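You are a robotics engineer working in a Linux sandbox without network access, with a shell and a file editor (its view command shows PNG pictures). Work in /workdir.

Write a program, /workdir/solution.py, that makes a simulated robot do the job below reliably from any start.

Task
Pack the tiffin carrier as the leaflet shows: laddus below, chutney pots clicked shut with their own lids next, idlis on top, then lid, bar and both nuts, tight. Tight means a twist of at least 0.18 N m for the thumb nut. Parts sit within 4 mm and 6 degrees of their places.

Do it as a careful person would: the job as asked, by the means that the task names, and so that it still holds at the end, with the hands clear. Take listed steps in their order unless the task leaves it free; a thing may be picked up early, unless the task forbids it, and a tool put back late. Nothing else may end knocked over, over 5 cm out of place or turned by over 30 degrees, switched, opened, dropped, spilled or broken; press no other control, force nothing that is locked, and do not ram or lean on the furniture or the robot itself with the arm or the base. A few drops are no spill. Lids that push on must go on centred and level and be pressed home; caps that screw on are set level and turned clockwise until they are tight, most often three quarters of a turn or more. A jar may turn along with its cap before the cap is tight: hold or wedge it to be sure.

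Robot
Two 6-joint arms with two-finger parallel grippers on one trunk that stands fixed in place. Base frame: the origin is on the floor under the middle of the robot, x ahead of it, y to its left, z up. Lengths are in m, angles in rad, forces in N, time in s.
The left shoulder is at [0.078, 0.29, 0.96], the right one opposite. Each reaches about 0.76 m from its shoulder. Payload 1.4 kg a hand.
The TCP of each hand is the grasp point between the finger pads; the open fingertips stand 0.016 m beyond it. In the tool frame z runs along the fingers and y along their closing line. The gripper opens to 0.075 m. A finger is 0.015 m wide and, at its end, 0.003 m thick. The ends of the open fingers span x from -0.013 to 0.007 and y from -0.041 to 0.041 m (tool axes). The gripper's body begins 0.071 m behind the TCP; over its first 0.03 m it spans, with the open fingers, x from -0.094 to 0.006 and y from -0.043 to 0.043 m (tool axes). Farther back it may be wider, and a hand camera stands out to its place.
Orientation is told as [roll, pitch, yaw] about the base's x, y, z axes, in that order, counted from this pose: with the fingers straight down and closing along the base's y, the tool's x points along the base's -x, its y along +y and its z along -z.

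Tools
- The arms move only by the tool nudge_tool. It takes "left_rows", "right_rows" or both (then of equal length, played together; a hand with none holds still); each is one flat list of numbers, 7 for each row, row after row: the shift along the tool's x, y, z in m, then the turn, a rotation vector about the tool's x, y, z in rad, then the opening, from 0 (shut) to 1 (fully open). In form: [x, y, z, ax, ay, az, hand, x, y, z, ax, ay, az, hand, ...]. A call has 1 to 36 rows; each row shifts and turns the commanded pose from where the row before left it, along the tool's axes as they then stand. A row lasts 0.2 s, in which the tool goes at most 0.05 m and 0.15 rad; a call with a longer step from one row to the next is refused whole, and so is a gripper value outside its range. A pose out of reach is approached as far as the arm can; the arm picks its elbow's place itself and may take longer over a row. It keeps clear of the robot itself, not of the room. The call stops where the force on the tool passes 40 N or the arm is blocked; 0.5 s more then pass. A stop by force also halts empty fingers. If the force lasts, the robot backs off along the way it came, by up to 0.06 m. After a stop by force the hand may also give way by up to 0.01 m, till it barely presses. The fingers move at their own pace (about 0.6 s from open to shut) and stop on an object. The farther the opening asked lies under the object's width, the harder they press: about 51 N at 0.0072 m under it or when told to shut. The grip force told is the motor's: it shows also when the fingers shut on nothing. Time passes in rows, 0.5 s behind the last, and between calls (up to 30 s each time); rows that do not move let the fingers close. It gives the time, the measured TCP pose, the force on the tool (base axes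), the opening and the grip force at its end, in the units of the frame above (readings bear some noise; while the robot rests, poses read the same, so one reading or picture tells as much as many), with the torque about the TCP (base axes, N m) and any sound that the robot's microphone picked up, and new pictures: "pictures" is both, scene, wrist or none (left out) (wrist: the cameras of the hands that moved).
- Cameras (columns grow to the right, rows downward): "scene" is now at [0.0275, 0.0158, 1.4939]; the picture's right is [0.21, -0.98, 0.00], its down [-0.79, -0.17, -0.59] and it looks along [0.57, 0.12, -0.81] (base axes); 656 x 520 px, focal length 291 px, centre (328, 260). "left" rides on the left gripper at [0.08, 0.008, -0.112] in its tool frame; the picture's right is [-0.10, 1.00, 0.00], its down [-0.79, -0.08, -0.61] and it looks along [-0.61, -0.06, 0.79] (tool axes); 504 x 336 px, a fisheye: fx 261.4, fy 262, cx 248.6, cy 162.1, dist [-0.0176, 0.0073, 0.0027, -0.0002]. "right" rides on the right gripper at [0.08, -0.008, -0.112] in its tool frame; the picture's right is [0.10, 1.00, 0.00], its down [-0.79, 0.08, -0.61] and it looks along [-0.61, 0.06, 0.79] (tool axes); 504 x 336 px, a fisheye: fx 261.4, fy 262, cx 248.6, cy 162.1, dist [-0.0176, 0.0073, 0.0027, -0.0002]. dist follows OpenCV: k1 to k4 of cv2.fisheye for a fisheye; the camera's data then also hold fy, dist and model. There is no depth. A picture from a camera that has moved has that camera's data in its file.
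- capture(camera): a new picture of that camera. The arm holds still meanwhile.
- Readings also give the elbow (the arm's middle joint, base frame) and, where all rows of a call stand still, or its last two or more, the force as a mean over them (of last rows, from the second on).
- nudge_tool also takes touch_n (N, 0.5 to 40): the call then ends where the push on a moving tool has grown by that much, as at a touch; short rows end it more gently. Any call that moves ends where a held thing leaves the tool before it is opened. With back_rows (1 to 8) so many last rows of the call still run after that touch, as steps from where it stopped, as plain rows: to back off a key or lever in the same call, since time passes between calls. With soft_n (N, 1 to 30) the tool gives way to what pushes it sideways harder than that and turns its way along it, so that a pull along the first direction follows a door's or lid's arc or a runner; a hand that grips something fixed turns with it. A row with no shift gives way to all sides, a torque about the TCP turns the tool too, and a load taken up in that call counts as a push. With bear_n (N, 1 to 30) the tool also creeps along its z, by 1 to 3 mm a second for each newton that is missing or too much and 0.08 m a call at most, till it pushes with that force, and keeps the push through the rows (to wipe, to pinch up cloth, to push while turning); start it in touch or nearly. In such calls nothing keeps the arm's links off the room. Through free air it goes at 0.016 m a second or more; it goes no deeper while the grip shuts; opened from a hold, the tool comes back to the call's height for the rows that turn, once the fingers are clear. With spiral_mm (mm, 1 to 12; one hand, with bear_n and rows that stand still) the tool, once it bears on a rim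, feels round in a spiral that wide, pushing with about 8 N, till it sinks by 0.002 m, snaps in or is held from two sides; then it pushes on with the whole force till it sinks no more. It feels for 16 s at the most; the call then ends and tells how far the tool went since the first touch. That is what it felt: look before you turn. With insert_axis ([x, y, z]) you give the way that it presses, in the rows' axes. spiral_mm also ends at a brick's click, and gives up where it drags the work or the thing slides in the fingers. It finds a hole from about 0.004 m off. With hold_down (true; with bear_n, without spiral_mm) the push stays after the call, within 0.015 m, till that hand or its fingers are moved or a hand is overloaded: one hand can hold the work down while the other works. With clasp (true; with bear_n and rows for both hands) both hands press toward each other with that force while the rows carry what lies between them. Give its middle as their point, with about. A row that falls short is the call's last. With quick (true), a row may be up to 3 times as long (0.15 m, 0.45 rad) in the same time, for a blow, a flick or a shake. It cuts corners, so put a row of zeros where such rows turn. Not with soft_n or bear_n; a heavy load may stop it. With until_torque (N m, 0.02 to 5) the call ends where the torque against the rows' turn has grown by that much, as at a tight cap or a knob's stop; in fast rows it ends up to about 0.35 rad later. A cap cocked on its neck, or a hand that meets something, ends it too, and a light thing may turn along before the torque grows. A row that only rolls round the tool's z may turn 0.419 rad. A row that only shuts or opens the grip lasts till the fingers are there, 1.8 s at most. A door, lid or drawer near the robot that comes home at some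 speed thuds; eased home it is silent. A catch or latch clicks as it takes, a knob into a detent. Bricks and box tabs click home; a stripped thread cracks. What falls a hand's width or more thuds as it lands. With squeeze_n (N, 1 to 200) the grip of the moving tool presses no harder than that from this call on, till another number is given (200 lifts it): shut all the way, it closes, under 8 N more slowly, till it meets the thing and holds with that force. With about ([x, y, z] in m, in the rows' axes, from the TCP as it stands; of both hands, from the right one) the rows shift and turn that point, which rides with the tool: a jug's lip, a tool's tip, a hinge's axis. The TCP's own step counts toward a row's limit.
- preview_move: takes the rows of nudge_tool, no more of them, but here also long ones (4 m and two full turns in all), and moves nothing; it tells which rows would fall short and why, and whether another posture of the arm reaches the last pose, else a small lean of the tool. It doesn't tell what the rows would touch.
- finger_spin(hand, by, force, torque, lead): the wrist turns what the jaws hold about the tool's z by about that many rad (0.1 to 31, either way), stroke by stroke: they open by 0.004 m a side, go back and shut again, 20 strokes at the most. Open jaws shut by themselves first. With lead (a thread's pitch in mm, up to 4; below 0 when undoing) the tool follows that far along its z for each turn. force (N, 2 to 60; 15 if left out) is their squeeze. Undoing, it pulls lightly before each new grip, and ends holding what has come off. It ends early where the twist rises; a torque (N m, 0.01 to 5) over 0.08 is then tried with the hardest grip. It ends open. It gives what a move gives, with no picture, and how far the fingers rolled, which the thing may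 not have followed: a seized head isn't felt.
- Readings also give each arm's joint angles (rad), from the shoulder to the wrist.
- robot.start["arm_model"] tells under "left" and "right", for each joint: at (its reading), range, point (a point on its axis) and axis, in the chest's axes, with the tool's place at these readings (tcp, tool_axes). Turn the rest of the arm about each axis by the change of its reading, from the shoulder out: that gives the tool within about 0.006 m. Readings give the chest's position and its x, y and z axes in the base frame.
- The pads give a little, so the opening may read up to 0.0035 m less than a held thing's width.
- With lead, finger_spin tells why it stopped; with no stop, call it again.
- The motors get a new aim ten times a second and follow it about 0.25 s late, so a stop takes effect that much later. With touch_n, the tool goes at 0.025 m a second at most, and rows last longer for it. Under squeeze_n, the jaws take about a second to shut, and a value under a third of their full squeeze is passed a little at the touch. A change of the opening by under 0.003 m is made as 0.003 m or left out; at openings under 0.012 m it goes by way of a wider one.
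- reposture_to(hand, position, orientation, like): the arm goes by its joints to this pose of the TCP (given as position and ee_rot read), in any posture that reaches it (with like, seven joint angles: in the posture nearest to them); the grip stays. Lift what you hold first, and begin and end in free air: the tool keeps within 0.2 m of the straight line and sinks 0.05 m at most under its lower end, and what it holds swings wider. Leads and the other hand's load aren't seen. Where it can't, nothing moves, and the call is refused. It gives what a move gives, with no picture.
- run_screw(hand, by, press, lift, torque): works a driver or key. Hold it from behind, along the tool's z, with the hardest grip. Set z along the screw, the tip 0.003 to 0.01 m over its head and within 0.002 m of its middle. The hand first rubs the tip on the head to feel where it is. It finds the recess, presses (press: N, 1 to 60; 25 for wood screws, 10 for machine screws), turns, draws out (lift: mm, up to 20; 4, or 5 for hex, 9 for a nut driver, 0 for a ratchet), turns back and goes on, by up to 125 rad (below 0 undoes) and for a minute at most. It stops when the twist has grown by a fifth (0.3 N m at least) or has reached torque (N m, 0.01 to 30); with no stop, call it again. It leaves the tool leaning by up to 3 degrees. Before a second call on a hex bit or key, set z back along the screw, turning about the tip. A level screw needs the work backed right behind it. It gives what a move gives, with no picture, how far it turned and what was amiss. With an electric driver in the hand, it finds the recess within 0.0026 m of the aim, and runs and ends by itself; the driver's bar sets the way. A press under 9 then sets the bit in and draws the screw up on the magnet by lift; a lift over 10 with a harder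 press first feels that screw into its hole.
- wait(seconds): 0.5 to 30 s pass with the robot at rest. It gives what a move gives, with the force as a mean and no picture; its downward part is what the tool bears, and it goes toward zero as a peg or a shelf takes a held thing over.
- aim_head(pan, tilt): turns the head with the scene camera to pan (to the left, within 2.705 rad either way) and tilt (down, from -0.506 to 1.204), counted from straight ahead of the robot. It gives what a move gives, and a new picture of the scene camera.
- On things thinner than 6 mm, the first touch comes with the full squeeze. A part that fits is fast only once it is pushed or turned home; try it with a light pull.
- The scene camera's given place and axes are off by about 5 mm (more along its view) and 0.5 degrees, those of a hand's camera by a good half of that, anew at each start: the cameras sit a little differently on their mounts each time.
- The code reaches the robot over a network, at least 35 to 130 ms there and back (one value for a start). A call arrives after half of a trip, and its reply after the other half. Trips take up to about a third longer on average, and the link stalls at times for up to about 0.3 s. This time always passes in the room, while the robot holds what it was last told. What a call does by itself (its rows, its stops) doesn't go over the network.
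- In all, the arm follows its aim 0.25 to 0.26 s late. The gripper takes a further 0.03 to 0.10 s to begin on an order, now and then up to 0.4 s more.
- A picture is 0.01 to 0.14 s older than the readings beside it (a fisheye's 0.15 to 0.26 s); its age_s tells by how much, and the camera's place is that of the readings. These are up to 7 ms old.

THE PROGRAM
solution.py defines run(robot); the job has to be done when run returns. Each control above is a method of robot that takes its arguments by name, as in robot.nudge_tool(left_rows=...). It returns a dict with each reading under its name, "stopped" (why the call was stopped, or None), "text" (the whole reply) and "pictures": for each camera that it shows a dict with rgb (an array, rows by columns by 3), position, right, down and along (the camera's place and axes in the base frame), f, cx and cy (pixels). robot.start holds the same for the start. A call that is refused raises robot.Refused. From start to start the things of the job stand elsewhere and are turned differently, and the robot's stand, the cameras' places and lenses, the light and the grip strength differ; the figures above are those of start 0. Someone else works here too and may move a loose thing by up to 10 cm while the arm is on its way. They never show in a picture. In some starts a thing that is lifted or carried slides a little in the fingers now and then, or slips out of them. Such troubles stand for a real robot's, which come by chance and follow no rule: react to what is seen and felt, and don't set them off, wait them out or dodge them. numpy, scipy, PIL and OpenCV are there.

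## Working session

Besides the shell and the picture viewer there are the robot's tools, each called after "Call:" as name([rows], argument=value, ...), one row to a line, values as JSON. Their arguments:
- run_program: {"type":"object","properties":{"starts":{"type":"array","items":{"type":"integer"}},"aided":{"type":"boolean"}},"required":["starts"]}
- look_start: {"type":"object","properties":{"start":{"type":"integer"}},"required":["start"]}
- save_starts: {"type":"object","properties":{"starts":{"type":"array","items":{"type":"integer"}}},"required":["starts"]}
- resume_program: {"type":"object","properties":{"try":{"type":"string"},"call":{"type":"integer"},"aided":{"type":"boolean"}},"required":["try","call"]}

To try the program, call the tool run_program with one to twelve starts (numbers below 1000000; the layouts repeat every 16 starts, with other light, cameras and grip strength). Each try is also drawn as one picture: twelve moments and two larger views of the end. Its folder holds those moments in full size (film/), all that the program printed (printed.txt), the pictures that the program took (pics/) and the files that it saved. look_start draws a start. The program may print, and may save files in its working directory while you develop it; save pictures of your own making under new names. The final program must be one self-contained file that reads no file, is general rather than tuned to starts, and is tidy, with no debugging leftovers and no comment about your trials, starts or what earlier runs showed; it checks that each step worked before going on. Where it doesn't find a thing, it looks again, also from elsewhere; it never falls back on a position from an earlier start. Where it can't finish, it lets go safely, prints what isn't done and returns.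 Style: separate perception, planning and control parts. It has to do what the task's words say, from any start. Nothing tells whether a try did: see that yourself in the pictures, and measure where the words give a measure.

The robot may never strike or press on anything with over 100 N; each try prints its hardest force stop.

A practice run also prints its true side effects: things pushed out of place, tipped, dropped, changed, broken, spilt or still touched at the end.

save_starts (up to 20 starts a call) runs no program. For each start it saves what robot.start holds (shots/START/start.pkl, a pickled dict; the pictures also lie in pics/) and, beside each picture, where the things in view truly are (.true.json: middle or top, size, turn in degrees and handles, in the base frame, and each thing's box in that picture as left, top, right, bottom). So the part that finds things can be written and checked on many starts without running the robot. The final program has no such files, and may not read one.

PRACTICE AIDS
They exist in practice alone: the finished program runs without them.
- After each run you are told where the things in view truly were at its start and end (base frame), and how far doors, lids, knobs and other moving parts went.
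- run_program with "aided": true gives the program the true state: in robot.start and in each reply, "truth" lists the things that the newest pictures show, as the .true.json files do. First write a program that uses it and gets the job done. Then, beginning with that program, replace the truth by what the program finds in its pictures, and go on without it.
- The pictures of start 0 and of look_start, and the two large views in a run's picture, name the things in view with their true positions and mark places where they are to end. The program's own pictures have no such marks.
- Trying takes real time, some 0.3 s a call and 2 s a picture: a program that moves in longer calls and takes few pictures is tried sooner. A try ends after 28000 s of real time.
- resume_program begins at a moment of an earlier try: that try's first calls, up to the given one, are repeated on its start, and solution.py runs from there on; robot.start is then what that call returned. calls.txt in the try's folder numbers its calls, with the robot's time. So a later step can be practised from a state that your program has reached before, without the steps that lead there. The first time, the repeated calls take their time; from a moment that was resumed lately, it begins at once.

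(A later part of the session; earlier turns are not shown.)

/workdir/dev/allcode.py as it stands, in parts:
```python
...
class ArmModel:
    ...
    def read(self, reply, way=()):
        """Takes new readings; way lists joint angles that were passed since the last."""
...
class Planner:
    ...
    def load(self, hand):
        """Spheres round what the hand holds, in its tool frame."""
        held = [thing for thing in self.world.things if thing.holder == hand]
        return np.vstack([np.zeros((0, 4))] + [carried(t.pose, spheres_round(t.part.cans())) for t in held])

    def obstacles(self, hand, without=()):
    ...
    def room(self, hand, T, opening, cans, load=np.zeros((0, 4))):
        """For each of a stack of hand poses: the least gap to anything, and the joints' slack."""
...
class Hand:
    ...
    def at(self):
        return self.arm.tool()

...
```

```bash
cd /workdir; grep -h "LEAVE.* pot \[" runs/028_start*/log.txt runs/027_start*/log.txt | awk '{$1="";print}' | cut -c1-70 | paste - - | head -30; grep -h "APPROVE bar\|LEAVE bar" runs/028_start*/log.txt | awk '{$1="";print}' | paste - - | cut -c1-150; grep -n "^\[29[6-9]\]\|^\[30[0-4]\]" runs/028_start39/log.txt | cut -c1-200
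```

```text
 LEAVE green pot [-0.3 0.6 0.3 -0.9 1. -4.9]	 LEAVE red pot [-0.3 -0.3 1.1 0.7 0.8 0.4]
 LEAVE green pot [-1.2 -0.5 0.6 0.7 0.6 2.9]	 LEAVE red pot [ 0.2 0.2 1.2 -2.7 -1.7 -1.8]
 LEAVE green pot [-0.5 -0.5 0.6 -1.3 -5.1 0.1]	 LEAVE red pot [1.1 0.4 1.2 0.4 1.8 3.5]
 LEAVE green pot [-0.3 -0.7 0.1 -1.3 4. 5.6]	 LEAVE red pot [ 1. -0.2 2.1 -0.8 -0.3 0.2]
 LEAVE red pot [ 1.6 -0.7 1.4 -0.9 -0.8 -2.9]	 LEAVE green pot [ 0.4 -0. 0.4 3.2 1.9 0.6]
 LEAVE red pot [ 0.7 -0.5 1.3 -3.4 1. -3.1]	 LEAVE green pot [ 1.3 0.4 0.9 -0.4 -7.6 -6.2]
 LEAVE red pot [-0.1 0.7 2.9 -3.4 -5.6 1.2]	 LEAVE red pot [-0.8 0.3 0.4 -0.8 -0.3 -4.4]
 LEAVE green pot [ 0.6 0.4 0.6 1.8 -2.5 0.2]	 LEAVE red pot [-0.2 0.3 1.4 -0.7 -0.9 -1.8]
 LEAVE green pot [-0.4 1. -0.2 2.6 -1.8 -1.2]	 LEAVE red pot [ 1.5 -0.6 2.1 -0.9 -0.6 0. ]
 LEAVE red pot [ 0.6 -0.8 1.1 -2.2 3.6 0.9]	 LEAVE green pot [ 0.1 0.6 0.5 -0.3 -1.5 3.7]
 LEAVE red pot [-0.2 -0.6 0.9 -2.4 -2.3 0.7]	 LEAVE green pot [-1.1 0.5 0.6 1.8 6.6 1.2]
 LEAVE red pot [-0.3 0.3 0.8 -1.8 -1.4 -0.6]	 LEAVE green pot [ 0.4 0.5 0.4 1.4 0.4 -2. ]
 LEAVE red pot [ 0.6 -0.1 2.2 1.6 0.9 -0. ]	 LEAVE red pot [ 0.8 -0.4 1.7 0. -1.4 -0.7]
 LEAVE green pot [-1.3 0.4 0.3 -0.9 0.5 1.3]	 LEAVE red pot [ 1.1 -0.4 0.5 2.1 5.9 0.2]
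 LEAVE green pot [-1.3 1. 0.6 0.5 -1. 1.2]	 LEAVE red pot [ 1.1 -0. 0.9 0.7 -4.3 -1.8]
 LEAVE green pot [-0.4 0.2 0.6 0. 1.1 3.3]	 LEAVE red pot [ 1.3 -1.1 1.5 0.3 -1.1 -2. ]
 LEAVE green pot [-1.2 0.6 0.9 0.3 1.5 0.9]	 LEAVE red pot [ 1.5 0.4 1.7 2.4 -1.9 -2.4]
 LEAVE green pot [-0.5 -0.3 0.4 -2.2 -2.9 -0. ]	 LEAVE red pot [1.7 0.5 1.3 2.7 1.3 1.7]
 LEAVE green pot [ 1. 1.1 1.2 1.2 -5.1 0.4]	 LEAVE red pot [-0.7 1.9 0.2 10.1 3.2 -2.4]
 LEAVE bar [ 0.3 -1.2 1.8 -6.5 3.1 11.6]	 APPROVE bar [ 0.1 -1.1 1.2 -16.3 -8.6 -6.3] 0.86
 LEAVE bar [ 0.2 -0.4 1. -2.8 3.2 1.8]	 APPROVE bar [ 0.6 -1.3 1. -6. 4. 5.8] 0.82
 LEAVE bar [-0.7 -0.7 1.7 -8.7 0.1 -0.6]	 APPROVE bar [ 0.1 -1. 0.9 -17.8 -0.6 1.4] 0.86
 LEAVE bar [-0.2 -0.8 1. -4. 1.2 0.4]	 APPROVE bar [ 0.6 -1.5 0.5 -11.5 6.6 7.1] 0.82
 LEAVE bar [ 0.5 -0.8 1.5 -4.5 2.4 0.6]	 APPROVE bar [ 0.1 -1.4 0.6 -10.8 5.4 3.8] 0.68
 LEAVE bar [ 0.1 -1.2 1.6 -4.8 0.2 2.2]	 APPROVE bar [ 0.2 -1.3 0.8 -13.2 -3. -3.8] 0.81
 LEAVE bar [ 1. -1. 2.8 -9. 1.7 8.1]	 APPROVE bar [ 0.2 -1.5 3. 1.1 6.7 7.9] 0.82
 LEAVE bar [ 0.1 -1. 2.5 -3.4 0.6 1.5]	 APPROVE bar [-0.2 -0.7 2.6 -0.5 4.3 2.1] 0.80
 LEAVE bar [-0. -0.8 1.6 -8.9 3.1 2.9]	 APPROVE bar [ -0.1 -1.1 0.8 -10.3 -2.1 -8.1] 0.84
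 LEAVE bar [-0. -0.9 1.4 -5.2 0.7 2.8]	 APPROVE bar [ 0.3 -1.1 0.9 -10. -4.1 -0.3] 0.85
 LEAVE bar [-0.2 -0.5 1.3 -4.5 -0.6 -1.6]	 APPROVE bar [ 0.5 -0.8 1. -10.3 -2.2 -3.4] 0.80
362:[296]   press 12 False moved [-0.4 -0.3 -0. ] [-0.1, -0.1, 0.7]
363:[297]   press 20 False moved [-0.6 -0.   0.1] [0.6, 0.0, 0.9]
364:[298]    >> nudge_tool None ['heard: snap']
365:[298]   press 26 True moved [ 0.  -0.1 -1. ] [0.1, 0.9, 2.2]
366:[299]   move r 6 [345.  45. 874.] err [-0.2 -0.5 -1.3] 0.2deg dq [-0.  3.  0.  2.  1. -0.] bend 1.48 F [1.9, 1.9, -0.5] w 0.5
367:[300] look r cam 0.6mm 0.08deg tra:91 fra:66(0.9,0.7) greC:65(1.3,1.0) red:89 div:74 pot:79(0.8,0.7)
368:[300] CHECKPOINT 13
369:[300] TRUE frame [368.  29.] -43.0| tin(1,1,z9,y0) tin(1,-1,z54,y0) laddu(-23,-23,z15) laddu(23,20,z13,t6) laddu(-23,23,z14,t2) laddu(23,-22,z15,t1) pot(-26,-1,z60) pot(28,-0,z60)
370:[300] STEP 14 the red pot's lid
371:[301]   move r 23 [ 528. -186.  796.] err [-0.1  0.9 -1.7] 0.1deg dq [ 1.  5. -3. -1. -1.  2.] bend 0.96 F [-2.1, -0.6, -1.1] w 60.6
372:[302] look r cam 1.2mm 0.12deg tra:100 fra!28 idl:83 idl:87 redC:96 greC:89 bar:86
373:[302]   settle True 0 pulses [ 0.2  0.3  0.  -1.2 -2.2  1.5] -> [ 0.2  0.3  0.  -1.2 -2.2  1.5]
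374:[303]   move r 7 [ 527. -188.  761.] err [-1.4 -0.7 -2.5] 0.3deg dq [-1.  2.  6. -4. -1.  0.] bend 1.01 F [-7.3, -1.6, -1.8] w 60.6
375:[304]      pulse [ 0.  -3.2  0.  -4.  -1.4 -1.1] got [-0.2 -2.6 -1.8 -2.4 -4.8 -4.4]
376:[304]   settle True 1 pulses [ 1.5  0.6  1.4  0.3 -4.6  0.9] -> [ 0.1 -0.4  0.1 -5.4  0.7 -3.8]
```

```bash
cd /workdir; cat dev/jolts.py; cat dev/food3.py; cat dev/harness.py | head -120
```

```text
exec(open('/workdir/dev/lib.py').read())
import re
# true moves of the frame (>=1.9 mm or 2 deg) after the laddus
for d in sorted(glob.glob('/workdir/runs/%s*'%sys.argv[1])):
    log = open(d + '/log.txt').read(); st = [(int(a),int(b)) for a, b in re.findall(r'\[(\d+)\] STEP (\d+)', log)]; last=None; out=[]
    for n, name, kw, r in stream(d + '/calls.pkl'):
        s=max([b for a,b in st if a<n],default=0)
        for x in r.get('truth') or []:
            if x['name']=='tiffin frame' and s>=6:
                p=np.array([*x['centre'][:2],np.radians(x['yaw'])*.055])*1e3
                if last is None: last=p; ln=n
                if np.linalg.norm(p-last)>1.9: out.append('s%d/%d-%d(%.0f,%.0f,%.0fd)'%(s,ln,n,*(p-last)[:2],(p-last)[2]/.96)); last=p
                ln=n
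    print(d[-7:],' '.join(out[:14]))
exec(open('/workdir/dev/lib.py').read())
import re
# true offsets of the food from its place in its tin, at the last picture that lists it; believed offset at APPROVE
for run in sys.argv[1:]:
    log = open(rundir(run) + '/log.txt').read(); cks = {int(b): int(a) for a, b in re.findall(r'\[(\d+)\] CHECKPOINT (\d+)', log)}
    hist = {}
    for n, name, kw, r in stream(rundir(run) + '/calls.pkl'):
        T = r.get('truth') or []
        for x in T:
            if x['name'] in ('laddu', 'idli'):
                c = np.array(x['centre']); tins = [t for t in T if t['name'] == 'divided tin' and np.hypot(*(np.array(t['centre']) - c)[:2]) < .05 and 0 < c[2] - t['foot_top_z'][0] < (.0245 if x['name']=='laddu' else .0185)]
                if tins:
                    t = tins[0]; p = apply(inverse(flat_pose(*t['centre'][:2], 0, np.radians(wrap(t['yaw'] + 40, 180) - 40))), c)[:2]
                    hist.setdefault((x['name'], *np.sign(p).astype(int)), []).append((n, (np.abs(p) - .023) * 1e3))
    print(run, ' '.join('%s[%.0f,%.0f>%.0f,%.0f@%d]' % (k[0][0], *v[min(1,len(v)-1)][1], *v[-1][1], v[-1][0]) for k, v in hist.items()))
"""Dev only: logs calls, snapshots the world at each picture, checkpoints the job for resume_program."""
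import pickle, time, glob, os, traceback, builtins
import allcode
from allcode import *
np.set_printoptions(precision=1, suppress=True, linewidth=220)
STD = ('clock', 'left_', 'right_', 'chest', 'head pan', 'stops so', 'left joints allow', 'right joints allow', 'taken')
class Proxy:
    def __init__(s, robot): s._r = robot; s.start = robot.start; s.Refused = robot.Refused; s.n = 0; s.clock = robot.start['clock']; s.log = open('calls.pkl', 'wb'); s.truth = {}; s.seen = []; s.job = None
    def __reduce__(s): return (str, ('robot',))
    def __getattr__(s, name):
        def call(**kw):
            r = getattr(s._r, name)(**kw); s.n += 1; s.clock = r.get('clock', s.clock)
            if r.get('truth'): s.truth = s.seen = r['truth']
            ex = [l for l in r['text'].split('\n') if not l.startswith(STD)]
            if ex or r.get('stopped'): say('   >>', name, r.get('stopped'), ex)
            pickle.dump((s.n, name, kw, r), s.log); s.log.flush()
            return r
        return call
R = None; VERBOSE = dict(move=True, look=True)
def say(*a): print('[%d]' % R.n, *a, file=LOG, flush=True)
def tell(*a): say(*a); print('[%d]' % R.n, *a)
def mm(v): return np.round(np.asarray(v) * 1e3, 1)
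def instrument():
    snaps = open('snaps.pkl', 'wb'); moves = open('moves.pkl', 'wb')
    develop, observe = World.develop, World.observe
    def develop2(w, cam, shot):
        pickle.dump((R.n, cam, None, w), snaps); snaps.flush(); return develop(w, cam, shot)
    def observe2(w, p, tries=1):
        c0 = w.camera(p); before = {t: t.pose for t in w.things}; observe(w, p, tries); d = move_of(inverse(c0) @ w.camera(p))
        def one(t):
            g = gap(before[t], t.pose)
            return '%s%s%.0f%s' % (t.part.name[:3] + ('C' if isinstance(t.part, Cap) else ''), {'seen': ':', 'missed': '!'}[t.sight], t.share * 100, '(%.1f,%.1f)' % (g[0] * 1e3, np.degrees(g[1])) if g[0] > .0007 or t.holder else '')
        if VERBOSE['look']: say('look', p.camera[0], 'cam %.1fmm %.2fdeg' % (np.linalg.norm(d[:3]) * 1e3, np.degrees(np.linalg.norm(d[3:]))), ' '.join(one(t) for t in w.things if t.sight != 'unseen'))
    World.develop, World.observe = develop2, observe2
    fj, pulse, settle = Hand.follow_joints, Hand.pulse, Hand.settle
    def fj2(h, way, free=True):
        q0, st = h.arm.q, h.friction.state.copy(); fj(h, way, free); k = h.arm.kin; e = h.arm.q - way[-1]; T = k.tool(way[-1]); A = k.tool(h.arm.q)
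        pickle.dump((R.n, 'follow', h.name, way, h.arm.q, st, h.friction.state.copy(), str(h.held)), moves); moves.flush()
        if VERBOSE['move']: say('  move', h.name[0], len(way), mm(h.at[:3, 3]).round(), 'err', mm(A[:3, 3] - T[:3, 3]), '%.1fdeg' % np.degrees(gap(A, T)[1]), 'dq', mm(e).round(), 'bend %.2f' % (h.arm.q[2] + k.zero[2] + np.pi / 2), 'F', h.reply[h.name + '_ft_force'], 'w', mm(h.width))
    def pulse2(h, step):
        q0, st = h.arm.q, h.friction.stick.copy(); pulse(h, step)
        pickle.dump((R.n, 'pulse', h.name, q0, step, h.arm.q, st, h.friction.state.copy(), str(h.held)), moves); moves.flush()
        if VERBOSE['move']: say('     pulse', mm(step), 'got', mm(h.arm.q - q0))
    def settle2(h, goal, tol, point=np.zeros(3), tries=12):
        n = R.n; e0 = tol.error(h.at, goal, point) * tol.limits; ok = settle(h, goal, tol, point, tries)
        say('  settle', ok, R.n - n, 'pulses', mm(e0), '->', mm(tol.error(h.at, goal, point) * tol.limits)); return ok
    allcode.print = lambda *a: (say if str(a[0]).startswith('twist') else tell)(*a)
    spin = Hand.spin
    def spin2(h, angle, point, push=0.0, **kw):
        T0 = h.at
        try: spin(h, angle, point, push, **kw)
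        finally: say('  spin %.2f of %.2f' % (hand_coordinates(h.at)[5] - hand_coordinates(T0)[5], angle), 'err', mm(apply(h.at, point) - apply(T0, point)), 'twist %.2f' % h.twist(point), 'w', mm(h.width), ['%.1f' % ((t.pose[2, 3] - .74) * 1e3) for t in h.world.all(Nut) if t.packed])
    Hand.spin = spin2
    press = Hand.press
    def press2(h, force, point):
        a = apply(h.at, point); r = press(h, force, point); say('  press', force, h.clicked, 'moved', mm(apply(h.at, point) - a), h.reply[h.name + '_ft_force']); return r
    Hand.press = press2
    leave, approve, locate, dip = Handler.leave, Handler.approve, Handler.locate, Handler.dip_through
    def dip2(j, hand, goal, height, *a):
        dip(j, hand, goal, height, *a); d = (j.world.where(hand.held) - j.goal.above(height))[:3, 3]; y = hand_coordinates(hand.at)[5]
        say('  DIP', hand.held, mm([d @ heading(y), d @ heading(y + np.pi / 2), d[2]]), 'frame', j.frame.sight, '%.2f' % j.frame.share)
    Handler.dip_through = dip2
    def leave2(j, hand, goal, *a):
        say('  LEAVE', hand.held, mm(move_of(inverse(goal.pose) @ j.world.where(hand.held)))); leave(j, hand, goal, *a)
    def approve2(j, thing, goal):
        say('  APPROVE', thing, mm(move_of(inverse(goal.pose) @ thing.pose)), '%.2f' % thing.share); approve(j, thing, goal)
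    def locate2(j, hand, thing):
        say('  LOCATE', thing); locate(j, hand, thing)
    Handler.leave, Handler.approve, Handler.locate = leave2, approve2, locate2
    Hand.follow_joints, Hand.pulse, Hand.settle = fj2, pulse2, settle2
def checkpoint(job, tag):
    pickle.dump((R.n, R.clock, tag, job), open('ck_%04d.pkl' % R.n, 'wb')); say('CHECKPOINT', str(tag)[:30])
def restore(robot):
    for f in sorted(glob.glob('/workdir/runs/*/ck_*.pkl'), reverse=True):
        try: n, clock, tag, job = pickle.load(open(f, 'rb'))
        except Exception: continue
        if abs(clock - robot.start['clock']) < 0.25 and all(np.abs(a.q - np.array(robot.start[h + '_joint angles'])[JOINT_SLOTS]).max() < 0.004 for h, a in job.world.arms.items()):
            job.robot = robot
            for h in job.hands.values(): h.robot = robot; h.__dict__.setdefault('rounding', np.eye(4))
            robot.n = n; print('restored', f, tag); return job, tag
    raise SystemExit('no checkpoint')
def main(robot, name):
    global R, LOG
    LOG = open('log.txt', 'w'); pickle.dump(robot.start, open('start.pkl', 'wb'))
    R = Proxy(robot); instrument(); t = time.time()
    import trial
    try:
        job, tag = restore(R) if robot.start['clock'] > 0 else (Packer(R), None)
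        getattr(trial, name)(job, tag)
    except Exception: traceback.print_exc(file=LOG); LOG.flush(); print(traceback.format_exc()[-500:])
    print('calls', R.n, 'clock', R.clock, 'real %.0f' % (time.time() - t), 'cpu %.0f' % time.process_time())
```

```bash
cd /workdir; export OMP_NUM_THREADS=1 OPENBLAS_NUM_THREADS=1; cat dev/lib.py | head -40; cat > dev/opengap.py <<'E'
exec(open('/workdir/dev/lib.py').read())
import re
# gap at the start of each pick when the fingers open to the next thing's opening
for d in sorted(glob.glob('/workdir/runs/%s*'%sys.argv[1])):
    out=[]
    for f in sorted(glob.glob(d+'/ck_*.pkl')):
        n,clock,tag,job=pickle.load(open(f,'rb'))
        if not isinstance(tag,int) or not 5<=tag<=22: continue
        h=job.busy; pl=job.planner
        g=[pl.room(h.name,h.at[None],o,pl.obstacles(h.name))[0][0]*1e3 for o in (h.width,0.061)]
        out.append('%d:%.0f/%.0f'%(tag,*g))
    print(d[-7:],' '.join(out))
E
python3 dev/opengap.py 028
```

```text
import glob, pickle, sys, time
sys.path.insert(0,'/workdir/dev')
from allcode import *
import allcode
def stream(f):
    with open(f,'rb') as h:
        while True:
            try: yield pickle.load(h)
            except EOFError: return
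def rundir(run): return sorted(glob.glob('/workdir/runs/%s*'%run))[0]
def snaps(run,want=None):
    C={n:r for n,_,_,r in stream(rundir(run)+'/calls.pkl') if r.get('pictures') and (want is None or n in want)}
    return {n:(cam,C[n]['pictures'][cam],w) for n,cam,_,w in stream(rundir(run)+'/snaps.pkl') if n in C}
def ck(run,n=''): return pickle.load(open(sorted(glob.glob(rundir(run)+'/ck_%s*.pkl'%n))[-1],'rb'))[3]
np.set_printoptions(precision=2,suppress=True,linewidth=220)
def overlay(w,pic,sc=2,things=None,rot=True):
    im=cv2.resize((255*(np.clip(pic.rgb[...,::-1],0,255)/255.)**.75).astype(np.uint8),None,fx=sc,fy=sc,interpolation=cv2.INTER_CUBIC)
    e=cv2.resize(pic.free,None,fx=sc,fy=sc,interpolation=cv2.INTER_NEAREST); im[cv2.morphologyEx(e,cv2.MORPH_GRADIENT,np.ones((2,2),np.uint8))>0]=(255,200,0)
    for t in things or w.things:
        if t.lost or t.covered: continue
        T=w.where(t); sh=w.shown(pic,t.part,T,[t])
        if not sh.any(): continue
        T=inverse(w.camera(pic))@T; X,D,O,rows=(a[sh] for a in joined(t.part.outline(inverse(T)[:3,3])))
        at,ta,n=pic.project_edges(apply(T,X),D@T[:3,:3].T,O@T[:3,:3].T); off=pic.seek_edges(at,ta,n,rows,2.0)
        for a,o,f in zip(at,off,pic.is_free(at)):
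            if f: cv2.circle(im,tuple(np.round(((a+.5)*sc-.5)*16).astype(int)),int(8+2*sc),(0,255,0) if abs(o)<.8 else (0,0,255),-1,cv2.LINE_AA,shift=4)
    return cv2.rotate(im,cv2.ROTATE_180) if rot and pic.camera!='scene' else im
def tile(a,cols,out='/workdir/dev/v.png'):
    h=max(i.shape[0] for i in a); w=max(i.shape[1] for i in a); a=[np.pad(i,((0,h-i.shape[0]),(0,w-i.shape[1]),(0,0))) for i in a]
    while len(a)%cols: a.append(a[0]*0)
    cv2.imwrite(out,np.vstack([np.hstack(a[i:i+cols]) for i in range(0,len(a),cols)]))
start33 5:30/30 6:6/6 7:8/-3 8:6/-1 9:8/-1 10:30/30 11:30/29 12:28/27 13:18/6 14:16/18 15:30/30 16:22/21 17:23/22 18:16/8 19:17/9 20:30/30 21:22/21 22:-2/5
start34 5:30/30 6:5/5 7:6/-4 8:8/-1 9:8/-1 10:30/30 11:27/25 12:29/30 13:14/9 14:17/20 15:30/30 16:24/23 17:26/25 18:17/9 19:17/9 20:30/30 21:23/23 22:-1/17
start35 5:30/30 6:2/2 7:7/-4 8:7/-2 9:9/-0 10:30/30 11:29/29 12:27/28 13:18/-10 14:19/10 15:30/30 16:25/23 17:24/23 18:17/9 19:17/9 20:30/30 21:23/23 22:-0/18
start36 5:30/30 6:4/4 7:10/-2 8:5/-3 9:9/0 10:30/30 11:29/29 12:29/30 13:17/6 14:17/20 15:30/30 16:18/13 17:24/23 18:16/7 19:18/10 20:30/30 21:24/23 22:-0/18
start37 5:30/30 6:5/5 7:11/-1 8:5/-4 9:8/-1 10:30/30 11:29/30 12:28/27 13:16/12 14:14/10 15:30/30 16:24/24 17:26/25 18:15/7 19:17/9 20:30/30 21:23/23 22:-0/18
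start38 5:30/30 6:9/-2 7:6/-5 8:7/-1 9:7/-2 10:30/30 11:23/26 12:20/23 13:15/10 14:15/6 15:30/30 16:22/21 17:22/21 18:15/6 19:19/11 20:30/30 21:25/25 22:-0/18
start39 5:30/30 6:8/-4 7:5/5 8:7/-1 9:6/-3 10:30/30 11:30/30 12:28/27 13:14/-10 14:16/17 15:30/30 16:23/22 17:18/12 18:18/14 19:19/10 20:30/30 21:21/21 22:-1/18
start40 5:30/30 6:6/6 7:10/-2 8:6/-1 9:4/4 10:30/30 11:29/29 12:28/30 13:18/-9 14:18/12 15:30/30 16:22/21 17:20/14 18:16/8 19:18/10 20:30/30 21:25/25 22:-4/14
start41 5:30/30 6:5/5 7:9/-2 8:8/-1 9:6/6 10:30/30 11:30/29 12:25/29 13:16/5 14:18/19 15:30/30 16:23/21 17:24/23 18:18/9 19:19/10 20:30/30 21:21/21 22:-1/17
start42 
start43 5:30/30 6:7/-3 7:7/-4 8:7/-1 9:7/-2 10:30/30 11:29/30 12:30/28 13:14/9 14:18/21 15:30/30 16:30/30 17:21/21 18:18/13 19:20/14 20:30/30 21:19/19 22:-1/17
start44 5:30/30 6:2/2 7:9/-2 8:6/-0
```

```bash
cd /workdir; grep -h "TRUE\|APPROVE \(div\|pot\|lid\|bar\)" runs/028_start39/log.txt | cut -c1-260 | tail -22; cat dev/trial.py | tail -75
```

```text
[221]   APPROVE pot tin [-0.6 -0.2 -0.2 -8.4  4.4  2.6] 0.99
[221] TRUE frame [368.  29.] -43.0| tin(1,1,z9,y0) tin(0,0,z54,y0) laddu(-22,-22,z15) laddu(24,21,z13,t6) laddu(-23,23,z14,t2) laddu(23,-22,z15,t1)
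[248] TRUE frame [368.  29.] -43.0| tin(1,1,z9,y0) tin(0,0,z54,y0) laddu(-22,-22,z15) laddu(24,21,z13,t6) laddu(-23,23,z14,t2) laddu(23,-22,z15,t1) pot(-25,-1,z60)
[270] TRUE frame [368.  29.] -43.0| tin(1,1,z9,y0) tin(0,0,z54,y0) laddu(-22,-22,z15) laddu(24,21,z13,t6) laddu(-23,23,z14,t2) laddu(23,-22,z15,t1) pot(-25,-1,z60) pot(28,-0,z60)
[300] TRUE frame [368.  29.] -43.0| tin(1,1,z9,y0) tin(1,-1,z54,y0) laddu(-23,-23,z15) laddu(23,20,z13,t6) laddu(-23,23,z14,t2) laddu(23,-22,z15,t1) pot(-26,-1,z60) pot(28,-0,z60)
[335] TRUE frame [367.  37.] -35.0| tin(1,1,z9,y0) tin(1,-0,z54,y0) laddu(-24,-24,z13,t7) laddu(20,30,z6,t27) laddu(-21,22,z13,t7) laddu(23,-27,z9,t18) pot(-25,-2,z60) pot(28,-1,z60)
[371]   APPROVE divided tin [-0.7  0.9  0.1 -3.3 -0.1 -1.2] 0.90
[371] TRUE frame [367.  37.] -35.0| tin(1,1,z9,y0) tin(1,-0,z54,y0) tin(2,-1,z99,y0) laddu(-24,-24,z13,t7) laddu(20,30,z6,t27) laddu(-21,22,z13,t7) laddu(23,-27,z9,t18) pot(-25,-2,z60) pot(28,-1,z60)
[391] TRUE frame [367.  37.] -35.0| tin(1,1,z9,y0) tin(1,-0,z54,y0) tin(2,1,z99,y0) laddu(-24,-24,z13,t7) laddu(20,30,z6,t27) idli(26,22,z105) laddu(-21,22,z13,t7) laddu(23,-27,z9,t18) pot(-25,-1,z60) pot(29,-1,z60)
[417] TRUE frame [368.  37.] -35.0| tin(0,0,z9,y0) tin(-1,1,z54,y0) tin(-0,-1,z99,y0,t2) laddu(-24,-24,z13,t6) laddu(19,30,z6,t27) idli(26,18,z105,t2) laddu(-22,21,z13,t7) idli(-22,23,z105,t2) laddu(22,-28,z9,t17) pot(-27,0,z60) pot(27,0,z60)
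[437] TRUE frame [368.  37.] -35.0| tin(0,0,z9,y0) tin(-1,1,z54,y0) tin(-0,-3,z99,y0,t2) laddu(-24,-24,z13,t6) laddu(19,30,z6,t27) idli(26,17,z105,t2) laddu(-22,21,z13,t7) idli(-21,22,z105,t2) laddu(22,-28,z9,t17) idli(-26,-24,z106,t2) pot(-27,-0,z60) pot(27,0
[459] TRUE frame [368.  37.] -35.0| tin(0,0,z9,y0) tin(0,0,z54,y0) tin(0,-2,z99,y0,t2) laddu(-24,-24,z13,t6) idli(23,-26,z107,t2) laddu(19,30,z6,t27) idli(26,18,z105,t2) laddu(-22,21,z13,t7) idli(-20,22,z105,t2) laddu(22,-28,z9,t17) idli(-25,-24,z106,t2) pot(-
[486]   APPROVE lid [ 0.   1.   1.2 14.9 16.7  1.1] 0.93
[486] TRUE frame [368.  37.] -35.0| tin(0,0,z9,y0) tin(0,0,z54,y0) tin(0,-2,z99,y0,t2) lid(1,-1,z143,y-1,t2) laddu(-24,-24,z13,t6) idli(23,-26,z107,t2) laddu(19,30,z6,t27) idli(26,18,z105,t2) laddu(-22,21,z13,t7) idli(-20,22,z105,t2) laddu(22,-28,z9,t17) idli(
[520]   APPROVE bar [ 0.2 -1.5  3.   1.1  6.7  7.9] 0.82
[544]   APPROVE bar [-0.2 -0.7  2.6 -0.5  4.3  2.1] 0.80
[544] TRUE frame [368.  37.] -35.0| tin(0,0,z9,y-1) tin(0,0,z54,y0) tin(0,-2,z99,y0,t2) lid(1,-1,z144,y-1,t2) laddu(-24,-24,z13,t6) idli(23,-26,z107,t2) laddu(19,30,z6,t27) idli(26,18,z105,t2) laddu(-22,21,z12,t7) idli(-20,22,z105,t2) laddu(22,-28,z9,t17) idli
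[656] TRUE frame [367.  37.] -35.0| tin(1,1,z9,y-1) tin(0,1,z54,y0) tin(1,-1,z98,y0,t2) lid(1,1,z143,y-1,t2) laddu(-24,-23,z13,t5) idli(24,-25,z107,t2) laddu(20,31,z7,t26) idli(27,19,z106,t2) laddu(-21,22,z12,t8) idli(-20,24,z105,t2) laddu(23,-27,z9,t17) idli(
[775] TRUE frame [367.  37.] -35.0| tin(1,1,z9,y-1) tin(1,1,z54,y0) tin(1,1,z99,y0) lid(0,1,z144,y0) laddu(-24,-23,z13,t5) idli(23,-23,z105) laddu(20,30,z7,t26) idli(27,21,z105) laddu(-21,22,z12,t7) idli(-21,26,z105) laddu(23,-27,z9,t17) idli(-24,-21,z105) pot
[797] TRUE frame [368.  36.] -35.0| tin(-1,1,z9,y0) tin(-1,1,z54,y0) tin(-1,1,z99,y0) lid(-1,1,z144,y0) laddu(-24,-23,z13,t6) idli(23,-22,z105) laddu(19,30,z7,t26) idli(25,21,z105) laddu(-23,22,z12,t7) idli(-22,26,z105) laddu(21,-27,z9,t17) idli(-26,-21,z105) 
[818] TRUE frame [368.  36.] -35.0| tin(-1,1,z9,y0) tin(-1,1,z54,y0) tin(-1,1,z99,y0) lid(-1,1,z144,y0) laddu(-24,-23,z13,t4) idli(23,-22,z105) laddu(19,30,z7,t25) idli(25,21,z105) laddu(-22,23,z12,t9) idli(-22,26,z105) laddu(21,-27,z9,t17) idli(-26,-21,z105) 
[957] TRUE frame [367.  38.] -37.0| tin(1,1,z9,y0) tin(1,1,z54,y0) tin(1,1,z99,y0) lid(0,1,z144,y0) laddu(-23,-22,z14,t2) idli(23,-23,z105) laddu(21,31,z7,t27) idli(27,21,z105) laddu(-20,22,z12,t8) idli(-21,25,z105) laddu(23,-27,z10,t14) idli(-24,-21,z105) pot
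    for t in job.world.things: say('  ', t, mm(job.world.where(t)[:3, 3]), '%.1f' % np.degrees(yaw_of(t.pose)), '%.2f' % job.seat_votes.get(t, 0))
def rel(job, thing, goal): return mm(move_of(inverse(goal.pose) @ job.world.where(thing)))
def true_stack(job):
    T = harness.R.seen; f = [x for x in T if x['name'] == 'tiffin frame']
    if not f: return ''
    F = flat_pose(*f[0]['centre'][:2], .74, np.radians(f[0]['yaw'])); out = ['frame %s %s|' % (mm(F[:2, 3]), f[0]['yaw'])]
    for x in T:
        p = apply(inverse(F), x['centre'])
        if np.hypot(*p[:2]) < .085 and x is not f[0]: out.append('%s(%.0f,%.0f,z%.0f%s%s)' % (x['name'].split()[-1], *(p[:2] * 1e3), (x['foot_top_z'][0] - .74) * 1e3, ',y%.0f' % wrap(x['yaw'] - f[0]['yaw'], 180) if x['size'][0] > .1 or 'nut' in x['name'] else '', ',t%s' % x['tilt'] if x['tilt'] else ''))
    return ' '.join(out)
def steps(job, tag, upto=99):
    try:
        for i, (name, step, *args) in enumerate(job.steps()):
            if i > (-1 if tag is None else tag) and i <= upto:
                say('STEP', i, name); job.persist(step, *args); checkpoint(job, i); say('TRUE', true_stack(job))
        if upto == 99: print('ALL DONE')
    except Setback: print('GAVE UP at', name)
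    if upto == 99: job.withdraw(); job.overview()
    print(true_stack(job))
def collide(job, tag):
    rb = harness.R._r; rng = np.random.default_rng(int(rb.start['left_position'][0] * 1e4)); out = []
    def goto(h, c):
        return rb.reposture_to(hand=h, position=[float(v) for v in c[:3]], orientation=[float(v) for v in c[3:]])
    def hold(h, p, tilts):
        k = job.world.arms[h].kin
        for _ in range(200):
            T = flat_pose(*p, bearing(p - k.shoulder) + rng.uniform(-1.7, 1.7)) @ hand_pose([0, 0, 0, 0, -rng.uniform(*tilts), 0])
            if k.slack(k.solve(T)) > 0.12: return T
    for h in HANDS: goto(h, np.array(PARKED[h]) + [0, 0, .02, 0, 0, 0])
    for i in range(24):
        A = HANDS[i % 2]; B = other_hand(A); kA, kB = (job.world.arms[h].kin for h in (A, B))
        spot = np.array([rng.uniform(.31, .41), rng.uniform(-.06, .12), .975]); d = heading(bearing(spot - job.world.arms['right'].kin.shoulder) + np.pi / 2) * ROD_X * (1 if A == 'left' else -1)
        TA = hold(A, spot + d, (.15, .8))
        if TA is None: continue
        try:
            goto(B, np.array(PARKED[B]) + [0, 0, .02, 0, 0, 0]); c = hand_coordinates(TA); goto(A, c + [0, 0, .02, 0, 0, 0])
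            rb.nudge_tool(left_rows=[0] * 6 + [.4], right_rows=[0] * 6 + [.5]); r = rb.nudge_tool(left_rows=[0] * 6 + [.4], right_rows=[0] * 6 + [.5])
        except rb.Refused as e: print(e); continue
        T0 = hand_pose(np.array(PARKED[B]) + [0, 0, .02, 0, 0, 0])
        for _ in range(25):
            TB = hold(B, spot - d, (.15, .8))
            if TB is None: continue
            v = unit(unit(d) + .5 * rng.normal(size=3) * [1, 1, .5] - .3 * EZ)
            Ts = [T0] + [shifted(TB, v * s) for s in np.r_[-.11, np.linspace(-.1, .1, 34)]]
            rows = [float(x) for a, b in zip(Ts, Ts[1:]) for x in (*move_of(inverse(a) @ b), .5)]
            try: p = rb.preview_move(**{B + '_rows': rows}); out.append((A, r[A + '_joint angles'], r[A + '_grip_width'], hand_pose(c + [0, 0, .02, 0, 0, 0]), Ts, p['text'], {k: v for k, v in p.items() if k not in ('text', 'truth')}))
            except rb.Refused as e: print(e)
        pickle.dump(out, open('collide.pkl', 'wb'))
DROPS = {41: 'lift', 42: 'way', 43: 'over', 44: 'way2'}
def inject(job, mode):
    """Dev only: opens the fingers for a moment, as a slip would."""
    rng = np.random.default_rng(len(mode)); had = set(); follow, pick, hover = Hand.follow, Handler.pick, Handler.hover
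    def drop(hand):
        t = hand.held; had.add(t.part.name); tell('DROP', t, mm(job.world.where(t)[:3, 3] - [0, 0, .74]).round())
        for o in (min(hand.width + .012, .075), 0):
            r = hand.robot.nudge_tool(**{hand.name + '_rows': [0.] * 6 + [float(o / .075)]})
        hand.take_readings(r); raise Setback('the %s slipped out (forced)' % t)
    def due(hand, names=None): return hand.held and hand.held.part.name not in had and (names is None or hand.held.part.name in names)
    def pick2(j, hand, *a):
        pick(j, hand, *a)
        if mode == 'lift' and due(hand): drop(hand)
    def follow2(h, poses, free=True):
        if mode[:3] == 'way' and due(h, None if mode == 'way' else ('green pot', 'red pot lid', 'idli', 'laddu', 'nut')) and len(poses) > 16:
            follow(h, poses[:int(len(poses) * rng.uniform(.25, .5))], free); drop(h)
        follow(h, poses, free)
    def hover2(j, hand, *a):
        hover(j, hand, *a)
        if mode == 'over' and due(hand, ('laddu', 'idli')):
            c = j.stack[-1].pose[:3, 3] - j.world.where(hand.held)[:3, 3]
            hand.straight(shifted(hand.at, [1.8 * c[0], 1.8 * c[1], 0.0] if hand.held.part.name == 'idli' else [.7 * c[0] + c[1], .7 * c[1] - c[0], 0])); drop(hand)
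    Handler.pick, Hand.follow, Handler.hover = pick2, follow2, hover2
def batch(job, tag):
    mode = DROPS.get(int(os.getcwd().split('start')[-1]))
    if mode: inject(job, mode)
    steps(job, tag)
```

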